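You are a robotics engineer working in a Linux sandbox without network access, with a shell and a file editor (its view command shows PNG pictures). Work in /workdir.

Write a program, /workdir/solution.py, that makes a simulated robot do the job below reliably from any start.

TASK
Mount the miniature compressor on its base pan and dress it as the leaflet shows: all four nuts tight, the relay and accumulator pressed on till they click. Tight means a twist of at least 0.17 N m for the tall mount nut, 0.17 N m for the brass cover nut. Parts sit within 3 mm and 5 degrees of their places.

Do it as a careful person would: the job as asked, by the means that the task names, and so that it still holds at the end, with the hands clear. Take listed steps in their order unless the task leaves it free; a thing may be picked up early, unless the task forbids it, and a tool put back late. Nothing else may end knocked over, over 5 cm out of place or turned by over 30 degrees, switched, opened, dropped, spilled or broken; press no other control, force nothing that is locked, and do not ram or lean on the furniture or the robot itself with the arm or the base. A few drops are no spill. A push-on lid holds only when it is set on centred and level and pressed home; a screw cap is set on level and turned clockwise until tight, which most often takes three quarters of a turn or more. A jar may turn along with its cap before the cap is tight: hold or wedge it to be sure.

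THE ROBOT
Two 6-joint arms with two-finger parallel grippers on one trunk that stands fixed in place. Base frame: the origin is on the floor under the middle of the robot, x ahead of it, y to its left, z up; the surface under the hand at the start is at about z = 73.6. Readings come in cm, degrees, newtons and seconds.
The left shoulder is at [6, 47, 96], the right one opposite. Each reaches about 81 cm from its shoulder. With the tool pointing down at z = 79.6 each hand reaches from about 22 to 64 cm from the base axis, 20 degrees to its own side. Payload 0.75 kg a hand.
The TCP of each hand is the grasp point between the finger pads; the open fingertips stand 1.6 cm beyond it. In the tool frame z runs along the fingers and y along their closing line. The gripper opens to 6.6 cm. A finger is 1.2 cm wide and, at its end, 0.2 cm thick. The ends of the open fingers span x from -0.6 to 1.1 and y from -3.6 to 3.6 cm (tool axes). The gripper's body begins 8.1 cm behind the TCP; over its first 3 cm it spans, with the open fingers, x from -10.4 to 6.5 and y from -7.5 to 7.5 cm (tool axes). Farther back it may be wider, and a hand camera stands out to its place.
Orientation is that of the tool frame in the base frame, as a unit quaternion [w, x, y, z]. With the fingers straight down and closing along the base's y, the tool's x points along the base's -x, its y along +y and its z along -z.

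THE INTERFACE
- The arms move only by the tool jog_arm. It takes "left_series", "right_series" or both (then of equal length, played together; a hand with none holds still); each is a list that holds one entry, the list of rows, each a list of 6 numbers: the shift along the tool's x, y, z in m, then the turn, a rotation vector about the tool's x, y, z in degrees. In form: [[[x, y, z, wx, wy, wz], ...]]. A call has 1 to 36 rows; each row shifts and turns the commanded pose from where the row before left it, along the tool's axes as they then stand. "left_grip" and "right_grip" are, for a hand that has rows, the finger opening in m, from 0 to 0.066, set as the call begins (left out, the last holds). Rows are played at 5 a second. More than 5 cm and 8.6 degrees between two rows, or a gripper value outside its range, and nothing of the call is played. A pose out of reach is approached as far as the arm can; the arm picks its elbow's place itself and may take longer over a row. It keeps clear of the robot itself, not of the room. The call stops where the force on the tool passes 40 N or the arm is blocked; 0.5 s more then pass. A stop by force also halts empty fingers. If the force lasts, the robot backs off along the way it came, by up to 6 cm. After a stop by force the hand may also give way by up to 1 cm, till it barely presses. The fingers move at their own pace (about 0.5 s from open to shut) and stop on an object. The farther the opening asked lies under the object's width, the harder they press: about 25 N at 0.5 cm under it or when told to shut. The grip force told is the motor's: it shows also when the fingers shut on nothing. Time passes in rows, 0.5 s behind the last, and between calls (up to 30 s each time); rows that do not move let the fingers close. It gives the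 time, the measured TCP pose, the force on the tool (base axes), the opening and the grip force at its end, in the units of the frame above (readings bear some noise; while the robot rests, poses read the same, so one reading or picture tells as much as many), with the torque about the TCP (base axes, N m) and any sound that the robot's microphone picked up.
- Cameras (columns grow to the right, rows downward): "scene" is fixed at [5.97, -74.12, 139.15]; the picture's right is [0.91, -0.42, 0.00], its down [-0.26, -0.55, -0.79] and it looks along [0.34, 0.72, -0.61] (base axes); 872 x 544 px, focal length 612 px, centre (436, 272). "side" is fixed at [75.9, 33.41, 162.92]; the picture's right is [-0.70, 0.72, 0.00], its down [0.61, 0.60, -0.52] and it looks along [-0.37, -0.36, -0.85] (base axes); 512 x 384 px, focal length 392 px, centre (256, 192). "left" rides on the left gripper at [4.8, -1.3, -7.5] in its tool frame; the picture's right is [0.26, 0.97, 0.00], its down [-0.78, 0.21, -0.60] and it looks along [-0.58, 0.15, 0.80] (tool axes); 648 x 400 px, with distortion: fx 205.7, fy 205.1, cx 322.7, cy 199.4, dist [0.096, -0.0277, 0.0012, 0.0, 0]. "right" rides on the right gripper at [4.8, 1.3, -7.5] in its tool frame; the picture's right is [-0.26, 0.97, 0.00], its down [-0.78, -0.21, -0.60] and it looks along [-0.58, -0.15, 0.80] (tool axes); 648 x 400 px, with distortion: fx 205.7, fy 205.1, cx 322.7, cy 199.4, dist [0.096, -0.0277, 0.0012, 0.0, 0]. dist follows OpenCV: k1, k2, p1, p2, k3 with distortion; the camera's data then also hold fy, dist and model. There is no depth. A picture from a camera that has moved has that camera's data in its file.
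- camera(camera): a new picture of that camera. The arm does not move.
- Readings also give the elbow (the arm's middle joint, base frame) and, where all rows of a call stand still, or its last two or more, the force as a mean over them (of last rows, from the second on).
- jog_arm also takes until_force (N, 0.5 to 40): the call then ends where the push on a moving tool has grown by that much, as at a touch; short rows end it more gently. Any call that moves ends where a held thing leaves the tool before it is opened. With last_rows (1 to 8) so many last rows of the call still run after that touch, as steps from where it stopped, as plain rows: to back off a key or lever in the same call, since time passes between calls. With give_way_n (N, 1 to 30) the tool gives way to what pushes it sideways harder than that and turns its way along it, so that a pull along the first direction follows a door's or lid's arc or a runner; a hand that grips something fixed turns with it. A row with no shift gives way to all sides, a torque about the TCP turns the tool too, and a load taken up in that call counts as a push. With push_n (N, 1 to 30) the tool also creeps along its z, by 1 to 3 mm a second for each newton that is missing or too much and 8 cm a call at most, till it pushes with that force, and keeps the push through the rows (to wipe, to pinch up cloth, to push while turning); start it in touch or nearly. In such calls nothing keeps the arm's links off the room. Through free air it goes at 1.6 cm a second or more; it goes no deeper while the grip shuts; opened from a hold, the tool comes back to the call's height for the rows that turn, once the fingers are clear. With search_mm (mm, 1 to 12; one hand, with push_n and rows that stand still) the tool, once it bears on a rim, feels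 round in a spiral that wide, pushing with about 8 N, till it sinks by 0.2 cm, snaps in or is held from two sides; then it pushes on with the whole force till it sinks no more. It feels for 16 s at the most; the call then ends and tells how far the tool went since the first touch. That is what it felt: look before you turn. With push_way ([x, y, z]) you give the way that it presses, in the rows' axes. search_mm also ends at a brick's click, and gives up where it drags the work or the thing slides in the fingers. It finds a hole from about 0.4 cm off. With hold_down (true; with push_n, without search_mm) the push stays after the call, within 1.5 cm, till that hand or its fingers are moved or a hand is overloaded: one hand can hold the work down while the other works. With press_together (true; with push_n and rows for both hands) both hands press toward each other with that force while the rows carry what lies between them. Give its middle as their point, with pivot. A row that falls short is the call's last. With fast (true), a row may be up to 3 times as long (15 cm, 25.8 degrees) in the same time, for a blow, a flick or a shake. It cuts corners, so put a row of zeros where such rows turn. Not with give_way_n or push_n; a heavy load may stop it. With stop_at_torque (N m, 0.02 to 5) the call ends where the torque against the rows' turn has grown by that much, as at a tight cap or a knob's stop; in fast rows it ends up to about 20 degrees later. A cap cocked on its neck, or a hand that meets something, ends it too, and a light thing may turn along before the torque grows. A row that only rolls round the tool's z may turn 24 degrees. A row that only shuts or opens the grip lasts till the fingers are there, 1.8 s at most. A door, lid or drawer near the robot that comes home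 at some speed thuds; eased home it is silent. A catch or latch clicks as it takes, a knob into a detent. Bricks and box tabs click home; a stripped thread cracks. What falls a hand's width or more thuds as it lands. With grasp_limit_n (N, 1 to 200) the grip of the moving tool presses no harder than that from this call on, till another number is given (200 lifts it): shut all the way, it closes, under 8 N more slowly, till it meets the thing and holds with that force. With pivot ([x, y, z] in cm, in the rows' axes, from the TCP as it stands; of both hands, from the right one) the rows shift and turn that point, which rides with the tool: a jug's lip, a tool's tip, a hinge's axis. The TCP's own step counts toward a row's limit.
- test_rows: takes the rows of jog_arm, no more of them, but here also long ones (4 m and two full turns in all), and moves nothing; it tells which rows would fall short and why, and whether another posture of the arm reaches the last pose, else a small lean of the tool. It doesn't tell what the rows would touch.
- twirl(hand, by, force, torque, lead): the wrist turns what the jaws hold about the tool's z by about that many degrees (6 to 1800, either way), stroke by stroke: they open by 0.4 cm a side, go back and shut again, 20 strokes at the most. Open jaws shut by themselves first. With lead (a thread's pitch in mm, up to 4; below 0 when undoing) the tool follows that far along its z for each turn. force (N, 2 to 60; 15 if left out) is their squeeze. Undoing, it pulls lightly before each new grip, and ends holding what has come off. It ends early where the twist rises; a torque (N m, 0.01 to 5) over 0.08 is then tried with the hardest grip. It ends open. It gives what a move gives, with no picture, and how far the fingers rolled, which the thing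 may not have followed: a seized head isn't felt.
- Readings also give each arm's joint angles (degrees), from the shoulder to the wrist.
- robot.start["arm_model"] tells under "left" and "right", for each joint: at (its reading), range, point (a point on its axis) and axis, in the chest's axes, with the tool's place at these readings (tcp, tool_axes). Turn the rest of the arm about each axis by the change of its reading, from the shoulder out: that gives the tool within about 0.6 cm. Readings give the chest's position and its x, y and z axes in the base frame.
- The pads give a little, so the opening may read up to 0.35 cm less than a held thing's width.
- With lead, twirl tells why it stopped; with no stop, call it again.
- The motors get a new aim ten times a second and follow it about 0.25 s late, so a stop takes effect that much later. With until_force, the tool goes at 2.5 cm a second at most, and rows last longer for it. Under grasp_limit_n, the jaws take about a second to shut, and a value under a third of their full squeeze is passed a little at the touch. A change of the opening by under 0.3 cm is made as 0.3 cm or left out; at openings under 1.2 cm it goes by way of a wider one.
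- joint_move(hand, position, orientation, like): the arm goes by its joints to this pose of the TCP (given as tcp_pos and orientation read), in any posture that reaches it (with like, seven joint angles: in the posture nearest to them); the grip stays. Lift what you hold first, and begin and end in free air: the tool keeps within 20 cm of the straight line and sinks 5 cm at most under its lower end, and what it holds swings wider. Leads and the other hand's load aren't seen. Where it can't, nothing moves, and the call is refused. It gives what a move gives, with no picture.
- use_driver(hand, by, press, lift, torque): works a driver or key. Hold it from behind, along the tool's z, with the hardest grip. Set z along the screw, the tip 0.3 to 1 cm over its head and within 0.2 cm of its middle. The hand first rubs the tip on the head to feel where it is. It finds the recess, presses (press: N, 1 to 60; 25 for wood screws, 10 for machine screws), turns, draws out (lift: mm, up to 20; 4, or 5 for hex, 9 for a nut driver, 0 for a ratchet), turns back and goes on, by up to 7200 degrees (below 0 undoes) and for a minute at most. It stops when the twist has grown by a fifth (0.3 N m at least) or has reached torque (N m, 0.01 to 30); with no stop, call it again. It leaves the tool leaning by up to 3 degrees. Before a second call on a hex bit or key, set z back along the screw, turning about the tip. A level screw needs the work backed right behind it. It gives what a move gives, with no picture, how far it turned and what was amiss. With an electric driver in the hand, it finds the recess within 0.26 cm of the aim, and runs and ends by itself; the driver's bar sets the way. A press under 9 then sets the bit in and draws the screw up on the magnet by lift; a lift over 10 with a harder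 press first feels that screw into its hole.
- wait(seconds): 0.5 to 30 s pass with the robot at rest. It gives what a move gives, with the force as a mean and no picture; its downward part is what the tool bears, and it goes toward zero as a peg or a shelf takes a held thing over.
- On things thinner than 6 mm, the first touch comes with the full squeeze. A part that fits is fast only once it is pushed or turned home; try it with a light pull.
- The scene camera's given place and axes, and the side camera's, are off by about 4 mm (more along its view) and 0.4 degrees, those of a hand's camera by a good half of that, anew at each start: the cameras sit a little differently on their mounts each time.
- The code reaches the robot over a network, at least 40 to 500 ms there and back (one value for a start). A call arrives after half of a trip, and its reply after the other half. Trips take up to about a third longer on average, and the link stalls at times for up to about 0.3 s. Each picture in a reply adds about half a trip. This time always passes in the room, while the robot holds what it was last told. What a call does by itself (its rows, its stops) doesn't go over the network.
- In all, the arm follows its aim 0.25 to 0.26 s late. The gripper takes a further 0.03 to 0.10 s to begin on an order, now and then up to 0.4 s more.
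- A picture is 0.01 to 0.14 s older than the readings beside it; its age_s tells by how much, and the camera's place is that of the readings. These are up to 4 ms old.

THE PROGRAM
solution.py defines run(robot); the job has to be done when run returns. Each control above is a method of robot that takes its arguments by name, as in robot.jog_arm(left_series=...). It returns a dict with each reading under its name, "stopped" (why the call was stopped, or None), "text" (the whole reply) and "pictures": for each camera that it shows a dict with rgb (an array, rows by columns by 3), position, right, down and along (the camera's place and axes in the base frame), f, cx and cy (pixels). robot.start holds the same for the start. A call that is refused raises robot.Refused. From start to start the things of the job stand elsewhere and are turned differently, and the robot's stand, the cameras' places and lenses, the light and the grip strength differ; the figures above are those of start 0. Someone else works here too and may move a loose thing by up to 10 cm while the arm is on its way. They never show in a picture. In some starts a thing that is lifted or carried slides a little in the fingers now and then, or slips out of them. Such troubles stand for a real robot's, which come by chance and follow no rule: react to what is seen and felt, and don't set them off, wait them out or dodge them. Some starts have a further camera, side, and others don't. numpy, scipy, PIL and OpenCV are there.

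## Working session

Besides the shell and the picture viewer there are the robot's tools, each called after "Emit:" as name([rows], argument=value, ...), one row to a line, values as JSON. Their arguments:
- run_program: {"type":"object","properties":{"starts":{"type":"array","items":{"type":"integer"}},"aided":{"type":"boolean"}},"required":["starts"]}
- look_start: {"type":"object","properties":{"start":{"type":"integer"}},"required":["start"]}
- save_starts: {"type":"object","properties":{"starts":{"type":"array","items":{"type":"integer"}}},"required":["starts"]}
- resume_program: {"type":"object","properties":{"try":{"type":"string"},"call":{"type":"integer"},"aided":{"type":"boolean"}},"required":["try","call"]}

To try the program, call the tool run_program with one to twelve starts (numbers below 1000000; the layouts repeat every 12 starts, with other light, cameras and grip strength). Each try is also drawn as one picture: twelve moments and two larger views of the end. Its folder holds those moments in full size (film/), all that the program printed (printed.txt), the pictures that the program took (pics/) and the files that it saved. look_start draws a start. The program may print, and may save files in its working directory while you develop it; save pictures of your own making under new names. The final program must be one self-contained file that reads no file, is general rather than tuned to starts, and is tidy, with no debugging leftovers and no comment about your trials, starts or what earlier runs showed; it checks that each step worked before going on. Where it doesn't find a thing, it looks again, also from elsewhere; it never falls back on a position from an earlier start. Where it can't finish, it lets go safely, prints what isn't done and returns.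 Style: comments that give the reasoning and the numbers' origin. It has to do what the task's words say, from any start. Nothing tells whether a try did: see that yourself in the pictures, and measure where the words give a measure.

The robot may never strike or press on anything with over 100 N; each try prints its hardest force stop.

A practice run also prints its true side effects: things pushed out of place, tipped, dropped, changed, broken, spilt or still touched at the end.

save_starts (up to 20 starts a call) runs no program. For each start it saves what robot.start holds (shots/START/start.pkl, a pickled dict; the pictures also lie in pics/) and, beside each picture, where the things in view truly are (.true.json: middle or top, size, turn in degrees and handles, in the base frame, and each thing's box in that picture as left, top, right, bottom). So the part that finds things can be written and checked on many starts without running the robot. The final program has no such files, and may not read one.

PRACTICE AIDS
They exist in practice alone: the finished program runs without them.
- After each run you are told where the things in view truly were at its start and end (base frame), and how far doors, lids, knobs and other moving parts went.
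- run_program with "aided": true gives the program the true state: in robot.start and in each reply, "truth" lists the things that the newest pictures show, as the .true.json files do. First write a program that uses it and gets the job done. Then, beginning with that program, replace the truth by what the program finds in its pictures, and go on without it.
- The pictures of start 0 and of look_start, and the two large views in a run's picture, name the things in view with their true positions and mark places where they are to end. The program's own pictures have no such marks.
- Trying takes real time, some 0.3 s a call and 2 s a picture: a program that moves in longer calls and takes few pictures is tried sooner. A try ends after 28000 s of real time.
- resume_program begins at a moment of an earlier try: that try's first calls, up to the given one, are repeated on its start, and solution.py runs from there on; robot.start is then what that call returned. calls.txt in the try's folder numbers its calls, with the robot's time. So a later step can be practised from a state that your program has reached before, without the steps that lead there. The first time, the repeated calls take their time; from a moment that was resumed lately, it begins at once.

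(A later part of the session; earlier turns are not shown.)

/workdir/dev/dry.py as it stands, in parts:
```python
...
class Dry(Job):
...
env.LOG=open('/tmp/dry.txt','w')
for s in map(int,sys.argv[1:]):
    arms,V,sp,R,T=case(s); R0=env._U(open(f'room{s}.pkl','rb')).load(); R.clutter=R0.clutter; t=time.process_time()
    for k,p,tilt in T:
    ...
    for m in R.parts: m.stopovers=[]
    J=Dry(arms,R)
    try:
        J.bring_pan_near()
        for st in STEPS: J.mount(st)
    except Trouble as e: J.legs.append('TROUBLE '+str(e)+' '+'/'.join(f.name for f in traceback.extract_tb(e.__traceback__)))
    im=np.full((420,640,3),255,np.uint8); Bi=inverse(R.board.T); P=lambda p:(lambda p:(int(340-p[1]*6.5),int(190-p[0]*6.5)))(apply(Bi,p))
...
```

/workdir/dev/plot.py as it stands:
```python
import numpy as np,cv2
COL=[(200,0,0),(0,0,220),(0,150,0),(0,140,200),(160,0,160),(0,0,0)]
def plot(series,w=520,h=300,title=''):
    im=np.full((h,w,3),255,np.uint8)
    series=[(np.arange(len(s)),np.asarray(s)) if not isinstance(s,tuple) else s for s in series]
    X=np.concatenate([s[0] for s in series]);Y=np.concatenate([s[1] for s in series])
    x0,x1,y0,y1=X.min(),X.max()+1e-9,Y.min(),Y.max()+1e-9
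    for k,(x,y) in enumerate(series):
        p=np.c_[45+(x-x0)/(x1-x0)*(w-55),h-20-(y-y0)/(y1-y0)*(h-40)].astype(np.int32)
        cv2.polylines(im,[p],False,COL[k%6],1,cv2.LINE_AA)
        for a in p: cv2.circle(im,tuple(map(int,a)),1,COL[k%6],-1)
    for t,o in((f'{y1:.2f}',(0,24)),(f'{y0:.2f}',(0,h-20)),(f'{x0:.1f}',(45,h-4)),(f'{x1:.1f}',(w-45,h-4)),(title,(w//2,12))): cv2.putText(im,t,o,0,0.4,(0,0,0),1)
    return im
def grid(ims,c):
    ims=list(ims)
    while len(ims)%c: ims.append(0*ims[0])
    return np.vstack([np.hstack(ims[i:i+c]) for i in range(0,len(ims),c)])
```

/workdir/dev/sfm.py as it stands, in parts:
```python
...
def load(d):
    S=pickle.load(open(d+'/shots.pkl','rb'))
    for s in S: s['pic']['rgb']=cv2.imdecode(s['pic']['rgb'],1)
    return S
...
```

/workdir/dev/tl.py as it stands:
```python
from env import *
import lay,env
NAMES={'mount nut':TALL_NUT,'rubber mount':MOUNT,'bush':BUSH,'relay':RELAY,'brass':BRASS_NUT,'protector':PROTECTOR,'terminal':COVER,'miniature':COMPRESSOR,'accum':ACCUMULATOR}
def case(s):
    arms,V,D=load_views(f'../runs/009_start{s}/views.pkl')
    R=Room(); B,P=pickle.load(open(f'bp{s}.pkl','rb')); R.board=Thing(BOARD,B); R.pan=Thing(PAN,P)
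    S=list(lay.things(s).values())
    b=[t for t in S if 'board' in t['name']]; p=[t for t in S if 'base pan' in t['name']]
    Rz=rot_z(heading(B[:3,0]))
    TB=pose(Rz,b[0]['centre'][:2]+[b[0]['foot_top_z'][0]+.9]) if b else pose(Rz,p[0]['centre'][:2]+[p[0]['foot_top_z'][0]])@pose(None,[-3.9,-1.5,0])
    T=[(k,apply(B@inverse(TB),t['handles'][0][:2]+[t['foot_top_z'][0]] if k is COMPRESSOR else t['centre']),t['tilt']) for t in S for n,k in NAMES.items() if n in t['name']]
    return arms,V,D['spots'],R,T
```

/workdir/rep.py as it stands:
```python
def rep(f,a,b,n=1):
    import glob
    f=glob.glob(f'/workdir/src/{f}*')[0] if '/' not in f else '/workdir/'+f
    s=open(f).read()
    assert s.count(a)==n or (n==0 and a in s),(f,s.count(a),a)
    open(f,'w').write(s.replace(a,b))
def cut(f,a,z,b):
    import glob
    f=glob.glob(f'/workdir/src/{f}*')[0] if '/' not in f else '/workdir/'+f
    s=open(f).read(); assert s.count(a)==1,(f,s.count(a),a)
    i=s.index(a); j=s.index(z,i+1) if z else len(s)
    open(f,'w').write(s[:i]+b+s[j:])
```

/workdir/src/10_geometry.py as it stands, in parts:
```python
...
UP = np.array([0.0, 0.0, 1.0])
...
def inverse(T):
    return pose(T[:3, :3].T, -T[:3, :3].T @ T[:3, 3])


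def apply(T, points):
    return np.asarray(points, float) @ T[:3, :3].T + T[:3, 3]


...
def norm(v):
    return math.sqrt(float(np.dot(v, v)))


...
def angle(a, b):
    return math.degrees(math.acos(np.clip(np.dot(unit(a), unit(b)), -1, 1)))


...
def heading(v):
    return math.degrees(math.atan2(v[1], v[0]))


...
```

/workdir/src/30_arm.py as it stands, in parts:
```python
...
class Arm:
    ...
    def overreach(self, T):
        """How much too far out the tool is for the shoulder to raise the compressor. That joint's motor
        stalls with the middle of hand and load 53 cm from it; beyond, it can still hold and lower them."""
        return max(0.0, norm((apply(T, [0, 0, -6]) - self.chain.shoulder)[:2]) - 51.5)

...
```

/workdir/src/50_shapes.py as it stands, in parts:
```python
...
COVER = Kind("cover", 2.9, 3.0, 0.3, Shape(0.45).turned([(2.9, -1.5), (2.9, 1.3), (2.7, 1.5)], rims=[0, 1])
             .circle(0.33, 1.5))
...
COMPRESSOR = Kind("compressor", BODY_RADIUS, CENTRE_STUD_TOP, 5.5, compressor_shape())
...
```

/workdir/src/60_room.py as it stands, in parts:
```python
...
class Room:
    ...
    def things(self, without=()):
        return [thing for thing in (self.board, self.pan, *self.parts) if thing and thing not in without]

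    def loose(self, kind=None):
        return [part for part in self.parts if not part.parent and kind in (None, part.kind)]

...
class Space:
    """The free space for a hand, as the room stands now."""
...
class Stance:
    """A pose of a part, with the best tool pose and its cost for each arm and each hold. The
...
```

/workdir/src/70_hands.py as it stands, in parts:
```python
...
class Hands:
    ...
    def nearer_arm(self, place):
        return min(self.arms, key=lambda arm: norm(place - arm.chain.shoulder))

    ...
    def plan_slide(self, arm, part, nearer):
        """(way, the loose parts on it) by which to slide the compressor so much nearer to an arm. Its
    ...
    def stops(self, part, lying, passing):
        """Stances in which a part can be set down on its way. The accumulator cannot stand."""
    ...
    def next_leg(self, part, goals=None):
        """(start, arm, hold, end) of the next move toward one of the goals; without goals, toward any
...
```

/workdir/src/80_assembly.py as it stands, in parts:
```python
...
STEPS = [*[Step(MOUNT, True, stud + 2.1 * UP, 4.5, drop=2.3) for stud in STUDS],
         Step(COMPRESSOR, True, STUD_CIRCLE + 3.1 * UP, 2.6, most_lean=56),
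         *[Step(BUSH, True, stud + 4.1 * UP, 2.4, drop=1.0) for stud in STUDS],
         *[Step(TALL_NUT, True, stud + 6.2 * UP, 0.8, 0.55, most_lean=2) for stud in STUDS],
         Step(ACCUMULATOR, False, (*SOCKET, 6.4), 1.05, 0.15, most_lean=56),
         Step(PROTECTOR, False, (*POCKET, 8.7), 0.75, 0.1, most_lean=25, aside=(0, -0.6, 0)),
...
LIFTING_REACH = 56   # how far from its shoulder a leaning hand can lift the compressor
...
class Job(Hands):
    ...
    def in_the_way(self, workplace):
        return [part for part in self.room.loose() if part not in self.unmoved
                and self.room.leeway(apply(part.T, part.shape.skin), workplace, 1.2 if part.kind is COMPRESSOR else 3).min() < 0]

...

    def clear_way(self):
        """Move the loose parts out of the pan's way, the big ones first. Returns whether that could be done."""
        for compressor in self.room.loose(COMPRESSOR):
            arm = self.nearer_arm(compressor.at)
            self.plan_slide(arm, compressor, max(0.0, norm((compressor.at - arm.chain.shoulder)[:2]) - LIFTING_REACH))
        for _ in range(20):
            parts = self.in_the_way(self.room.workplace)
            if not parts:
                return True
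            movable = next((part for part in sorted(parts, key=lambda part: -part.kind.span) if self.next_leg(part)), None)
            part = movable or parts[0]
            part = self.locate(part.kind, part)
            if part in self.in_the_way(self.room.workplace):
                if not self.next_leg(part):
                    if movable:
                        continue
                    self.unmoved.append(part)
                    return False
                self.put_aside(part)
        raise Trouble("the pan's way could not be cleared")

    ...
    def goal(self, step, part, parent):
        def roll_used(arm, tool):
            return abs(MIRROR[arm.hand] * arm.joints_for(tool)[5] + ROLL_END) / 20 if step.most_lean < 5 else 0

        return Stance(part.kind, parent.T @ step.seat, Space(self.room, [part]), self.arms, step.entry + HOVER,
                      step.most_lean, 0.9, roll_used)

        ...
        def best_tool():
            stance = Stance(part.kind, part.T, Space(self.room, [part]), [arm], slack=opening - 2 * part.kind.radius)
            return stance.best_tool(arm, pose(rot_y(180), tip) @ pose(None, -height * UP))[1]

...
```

```bash
cd /workdir/dev; cat dd.py; cat > dd.py <<'E'
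import sys; sys.argv=['','11']
exec(open('dry.py').read())
f=lambda c:[''.join('.' if x==math.inf else str(min(9,int(x))) for x in r) for r in c]
p=R.loose(COVER)[0]; Bi=inverse(R.board.T)
print(p.at,apply(Bi,p.at),f(Stance(p.kind,p.T,Space(R,[p]),J.arms).costs))
for passing in (False,True):
    for st in J.stops(p,False,passing): print(passing,apply(Bi,st.T[:3,3]),[round(norm((st.T[:3,3]-a.chain.shoulder)[:2])) for a in arms],f(st.costs))
c=R.loose(COMPRESSOR)[0]; st=Stance(c.kind,c.T,Space(R,[c]),J.arms); print(apply(Bi,c.at),norm((c.at-arms[1].chain.shoulder)[:2]))
leg=J.next_leg(c,[J.goal(STEPS[3],c,R.pan)]); t=leg[0].best_tool(*leg[1:3])[1]; print(arms[1].overreach(t),angle(t[:3,2],-UP))
print(J.plan_slide(arms[1],c,arms[1].overreach(t)))
E
python3 dd.py
```

```text
import sys; sys.argv=['x','2']
exec(open('dry.py').read())
p=R.loose(RELAY)[0]; print(p.axis, apply(inverse(R.board.T),p.at))
st=Stance(RELAY,p.T,Space(R,[p]),arms); par=[x for x in R.parts if x.kind is COMPRESSOR][0]
g=J.goal(STEPS[-3],p,par)
np.set_printoptions(linewidth=220,precision=0)
f=lambda c:[''.join('.' if x==math.inf else str(min(9,int(x))) for x in r) for r in c]
print('start',f(st.costs)); print('goal ',f(g.costs))
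for lying in (0,1):
  for s in J.stops(p,lying,False)+J.stops(p,lying,True):
    c=s.costs
    if (c<9).any(): print(apply(inverse(R.board.T),s.T[:3,3]).round(),s.T[:3,2].round(1).tolist(),f(c))
L11 cpu 71 legs 15 looks 72 bra:r10>10 pro:l30>30 [DRAW 5.6 r [-5. -8.  4.] lean40 0.7 asl4-> [-4.4 -4.3] -22] acc:r15>15L acc:l42(3)>40L [DRAW 2.9 r [-9.  1.  2.] lean10 0.7 asl8-> [-7.4 -4.8] -14] mou:l50>40L mou:l40>42L(4) mou:r15>15L mou:r40>50 mou:r30>30! mou:l9>20! mou:l23>40(4) mou:r10>10! TROUBLE the fingers cannot get at the cover <module>/mount/fetch/open_leg/put_aside/open_leg/make_room
[ 52.   -32.58  75.91] [-16.16 -29.84   1.35] ['....................................', '..............00000000113...........']
False [-9.  21.   1.5] [50, 77] ['..............0000000001............', '....................................']
False [-4.5 15.   1.5] [57, 76] ['..............0000000001............', '....................................']
False [-10.5  27.    1.5] [44, 80] ['..............0000000001............', '....................................']
False [-10.5  31.5   1.5] [41, 84] ['..............0000000001............', '....................................']
False [-6.  31.5  1.5] [45, 87] ['..............0000000001............', '....................................']
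False [ 7.49 42.    0.6 ] [52, 104] ['..............0000000001............', '....................................']
False [  9.  -16.5   1.5] [90, 75] ['....................................', '....................................']
False [ 10.5 -12.    1.5] [88, 78] ['....................................', '....................................']
False [ 10.5 -21.    1.5] [95, 76] ['....................................', '....................................']
True [-4.49 -1.5   2.7 ] [70, 67] ['....................................', '..............11.....012............']
True [-8.99 -6.    2.7 ] [72, 61] ['....................................', '.............20000.00001............']
True [-4.5 13.5  1.5] [58, 76] ['..............1000000001............', '....................................']
True [-10.5  27.    1.5] [44, 80] ['..............0000000001............', '....................................']
True [-10.5  31.5   1.5] [41, 84] ['..............0000000001............', '....................................']
True [-6.  31.5  1.5] [45, 87] ['..............0000000001............', '....................................']
True [-10.5 -31.5   1.5] [95, 54] ['....................................', '..............0000000001............']
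True [ -4.5 -25.5   1.5] [92, 60] ['....................................', '..............0000100001............']
True [ -7.49 -12.     2.7 ] [78, 60] ['....................................', '.............10000.00001............']
[  3.1  -30.79   0.08] 67.41453740193973
12.617041817076597 49.95268704126873
(array([-12.15,  -3.4 ,   0.  ]), [<env.Thing object at 0x7f2a60686d00>, <env.Thing object at 0x7f2a606bf230>])
```

View /workdir/runs/032_start23/pics/000_scene.png

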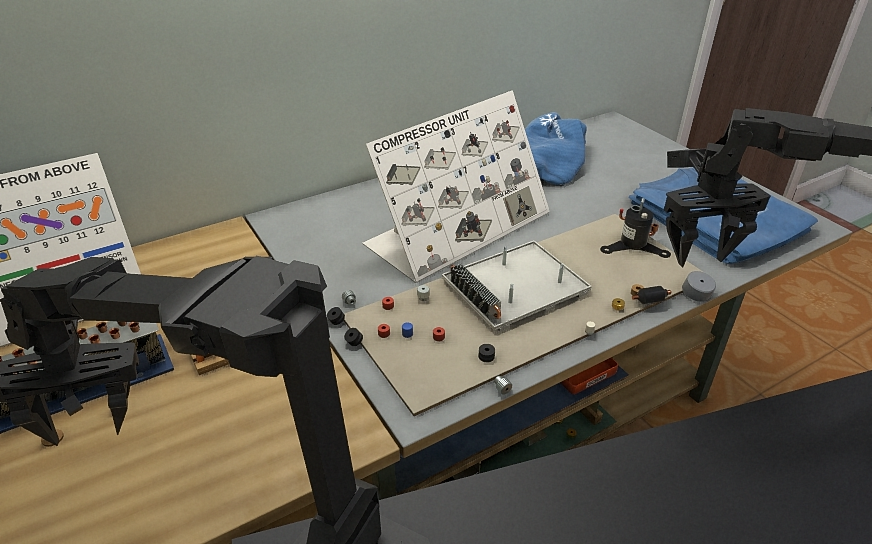

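```bash
cd /workdir && cat > /tmp/e.py <<'E'
from rep import *
cut('80','    def clear_way(self):','            if not parts:','''    def to_clear(self):
        """The loose parts in the pan's way, and those in the compressor's: once the pan is near, there
        may be no room left to pass them to the other hand."""
        parts = self.in_the_way(self.room.workplace)
        for compressor in self.room.loose(COMPRESSOR):
            arm = self.nearer_arm(compressor.at)
            beyond = norm((compressor.at - arm.chain.shoulder)[:2]) - LIFTING_REACH
            parts += self.plan_slide(arm, compressor, (beyond + 1.5) * (beyond > 0))[1]
        return [part for part in parts if part not in self.unmoved]

    def clear_way(self):
        """Move those parts, the big ones first. Returns whether that could be done."""
        for _ in range(20):
            parts = self.to_clear()
''')
rep('80','            if part in self.in_the_way(self.room.workplace):','            if part in self.to_clear():')
E
PYTHONPATH=. python3 /tmp/e.py; cat dev/tl.py dev/env.py; cd dev; python3 dry.py 11 3 2 > /tmp/a & python3 dry.py 1 5 9 > /tmp/b; wait; cat /tmp/a /tmp/b
```

```text
from env import *
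import lay,env
NAMES={'mount nut':TALL_NUT,'rubber mount':MOUNT,'bush':BUSH,'relay':RELAY,'brass':BRASS_NUT,'protector':PROTECTOR,'terminal':COVER,'miniature':COMPRESSOR,'accum':ACCUMULATOR}
def case(s):
    arms,V,D=load_views(f'../runs/009_start{s}/views.pkl')
    R=Room(); B,P=pickle.load(open(f'bp{s}.pkl','rb')); R.board=Thing(BOARD,B); R.pan=Thing(PAN,P)
    S=list(lay.things(s).values())
    b=[t for t in S if 'board' in t['name']]; p=[t for t in S if 'base pan' in t['name']]
    Rz=rot_z(heading(B[:3,0]))
    TB=pose(Rz,b[0]['centre'][:2]+[b[0]['foot_top_z'][0]+.9]) if b else pose(Rz,p[0]['centre'][:2]+[p[0]['foot_top_z'][0]])@pose(None,[-3.9,-1.5,0])
    T=[(k,apply(B@inverse(TB),t['handles'][0][:2]+[t['foot_top_z'][0]] if k is COMPRESSOR else t['centre']),t['tilt']) for t in S for n,k in NAMES.items() if n in t['name']]
    return arms,V,D['spots'],R,T
import glob as _g, json
for _f in sorted(_g.glob('/workdir/src/*.py'))+['/workdir/dev/devlib.py']: exec(compile(open(_f).read(),_f,'exec'))
from plot import plot, grid
import glob
def show(ims,c=None,name='a'):
    cv2.imwrite(f'/workdir/v/{name}.png', grid(ims,c) if c else ims)
def view_from(J,path,opening):
    j=json.load(open('/workdir/runs/'+path+'.json')); j['rgb']=cv2.imread('/workdir/runs/'+path+'.png')[...,::-1]
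    a=J.arms['right' in path]; a.opening=opening
    u,_,vt=np.linalg.svd(np.column_stack([j["right"],j["down"],j["along"]]))
    return View(a,j,pose(u@vt,j['position']))
L11 cpu 106 legs 42 looks 172 cov:r18>30 cov:l10>10 bra:r40>40 pro:l30>30 [DRAW 5.6 r [-5. -8.  4.] lean40 0.7 asl4-> [-4.4 -4.3] -22] acc:r15>15L acc:l42(3)>40L [DRAW 2.9 r [-9.  1.  2.] lean10 0.7 asl8-> [-7.4 -4.8] -14] mou:l50>40L mou:l40>42L(4) mou:r15>0L mou:r40>50 mou:r30>30! mou:l9>20! mou:l23>40(4) mou:r10>10! SLIDE[-12.  -3.]0.0 com:r50(10)>50(7)OVER8.4! [DRAW 2.7 r [-9. -7.  2.] lean20 0.9 asl168-> [1.8 0.2] -2] cov:l0>0 nut:l48>40 nut:l20>20 bra:l0>0 bus:l0>0 bus:l0>0 rel:l0>0 pro:l0>0 [DRAW 4.1 l [-5.  5.  4.] lean40 1.0 asl23-> [-6.4 20.4] -35] bus:l0>0! bus:l20>20! bus:l0>0! nut:l0>0! nut:l20>20L nut:l50>40 nut:l0>0! nut:l0>0! acc:l0>0L acc:l40>50! pro:l0>0! rel:l0>0! cov:l0>0! bra:l0>0!
L3 cpu 43 legs 31 looks 140 cov:r6>11 [DRAW 0.9 r [-9. -1.  2.] lean1 0.9 asl18-> [-7. -2.] -0] mou:r20>20! mou:l20>20! mou:l17>40 mou:r20>20! SLIDE[-7. -3.]0.0 com:r30(5)>30OVER0.0! bus:l1>1 bus:r20>19 bus:r1>1! bus:l18>50 bus:l19>20! bus:l0>0L bus:r50>40 bus:r10>10! nut:r30>29 nut:r1>1! nut:l1>1 nut:r20>19 nut:r1>1! nut:l1>1 nut:r20>19 nut:r1>1! acc:r1>0L acc:r40>49! pro:r1>1! rel:l1>1 rel:r20>20! cov:r1>1! bra:r1>1!
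L2 cpu 50 legs 33 looks 144 cov:r0>0 bra:r0>0 [DRAW 1.2 r [-9. -3.  2.] lean0 0.9 asl9-> [-7.9 -4.3] -2] mou:r32>10! mou:l10>10 mou:r20>20! mou:l10>10 mou:r20>20! cov:r30>30 SLIDE[-4. -1.]0.0 com:r20(3)>20OVER0.0! bus:r30>30 bus:r0>0! bus:l30>30! bus:l0>0 bus:r20>20! nut:l10>10 nut:r20>20 nut:r0>0! nut:l20>20 nut:r20>20 nut:r0>0! nut:l20>20 nut:r20>20 nut:r0>0! acc:r42(3)>50! pro:r0>0! rel:l5>0 rel:r40(4)>50L rel:r40>50 rel:r0>0! cov:r30>30! bra:r0>0!
L1 cpu 57 legs 38 looks 156 acc:l24>20L bra:r1>1 [DRAW 4.0 r [-9. -1.  2.] lean30 0.9 asl8-> [-8.1 -3.5] 3] mou:l9>9 mou:r40(3)>40 mou:r30>30! mou:l19>20! mou:l9>9 mou:r40(3)>40 mou:r20>20! SLIDE[-7. -6.]0.1 com:r29(5)>30OVER3.1! [DRAW 4.1 r [-9. -3.  2.] lean30 0.8 asl178-> [1.2 2.5] 0] nut:l1>1 bus:l1>1 rel:l2>1L [DRAW 3.4 l [-5.  5.  4.] lean30 0.9 asl13-> [-8.3 17.5] -24] bus:l1>1! bus:l9>10! bus:l19>20! nut:l1>1! nut:l9>9 nut:l1>1! nut:l1>1! acc:l0>1L acc:l41>50! pro:r9>10 pro:l20>20! rel:l1>30L rel:r40>49 rel:l30>30 rel:l1>1! cov:r9>10 cov:l39>40 cov:l1>1! bra:r10>10 bra:l30>30 bra:l1>1!
L5 cpu 62 legs 33 looks 148 cov:r40>40 bra:r0>0L pro:r1>1 [DRAW 3.0 r [-9. -1.  2.] lean20 0.9 asl14-> [-8.  -2.8] 1] mou:l20>20 mou:r20>20! mou:l10>20! mou:l9>30 mou:r10>10! SLIDE[-6. -2.]0.0 com:r30(5)>30OVER2.4! bus:l1>1 [DRAW 3.1 r [-9. -5.  2.] lean20 0.8 asl173-> [1.2 4.6] -1] nut:l1>1 nut:l1>1 rel:l1>1 [DRAW 2.7 l [-5.  5.  4.] lean10 1.0 asl4-> [-8.9 14.3] -11] bus:l1>1! bus:l11>10! bus:l14>20! nut:l1>1! nut:l1>1! nut:l1>1! acc:r42>50! pro:r1>1 pro:l30>30 pro:l1>1! rel:l1>1! cov:r30>30! bra:r0>0L bra:r40>50 bra:l30>30 bra:l1>1!
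L9 cpu 36 legs 23 looks 120 bra:r0>0 pro:r0>0 [DRAW 1.1 r [-9. -5.  2.] lean0 0.9 asl18-> [-5.7 -4.7] -4] mou:l20>20! mou:l10>10! mou:l15>30! SLIDE[-0. -0.]0.0 com:r20>20OVER0.3! bus:l30>30! bus:l10>10! bus:l30>30! nut:l0>0 nut:r30>30 nut:r0>0! nut:l0>0! nut:l0>0 nut:r30>30 nut:r0>0! acc:r43>50! pro:r0>0! rel:l10>10! cov:r0>0! bra:r0>0!
```

```bash
cd /workdir/dev && python3 - <<'E'
s=open('dry.py').read()
s=s.replace("for s in map(int,sys.argv[1:]):\n","for arg in sys.argv[1:]:\n    s=int(arg.split(':')[0])\n")
s=s.replace("    J=Dry(arms,R)\n","""    if ':' in arg:
        M=pickle.load(open(f'bp{arg.split(":")[1]}.pkl','rb'))[0]@inverse(R.board.T); R.clutter=apply(M,R.clutter)
        for th in R.things(): th.T=M@th.T
        s=arg.replace(':','_')
    J=Dry(arms,R)
""")
s=s.replace("except Trouble as e:","except Exception as e:")
open('dry.py','w').write(s)
E
python3 - <<'E'
from env import *
for i in range(12):
    B,P=pickle.load(open(f'bp{i}.pkl','rb')); print(i,B[:3,3],round(heading(B[:3,0])),(inverse(B)@P)[:2,3],round(heading((inverse(B)@P)[:3,0])))
E
cd /workdir; ./mk; rm -rf /tmp/dryenv; mkdir /tmp/dryenv; cp -r src src_033; cd dev; (nohup nice -n 19 python3 dry.py $(python3 -c "
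print(' '.join(f'{j}:{(j+d)%12}' for d in (1,5,7,10,3) for j in range(12)))") > /tmp/cross1.txt 2>&1 &)
```

```text
0 [44.42 -4.12 74.46] 2 [3.89 1.54] 0
1 [56.86 -1.88 74.22] 11 [3.91 1.5 ] 0
2 [54.48 -8.04 74.15] 7 [3.87 1.56] 0
3 [52.63 -8.36 73.78] 7 [3.86 1.6 ] 0
4 [ 47.34 -15.05  75.28] -13 [3.87 1.54] 0
5 [55.19 -1.48 75.68] 11 [3.9  1.51] 0
6 [ 46.01 -11.2   74.  ] -5 [3.9  1.59] 0
7 [ 46.43 -14.71  75.32] -15 [3.93 1.58] 0
8 [46.47 -4.28 74.22] -7 [3.93 1.53] 0
9 [43.14  2.31 75.34] 8 [3.93 1.46] 0
10 [45.86 -6.43 75.89] -12 [3.92 1.51] 0
11 [60.41  0.3  74.58] 14 [3.96 1.56] 0
```

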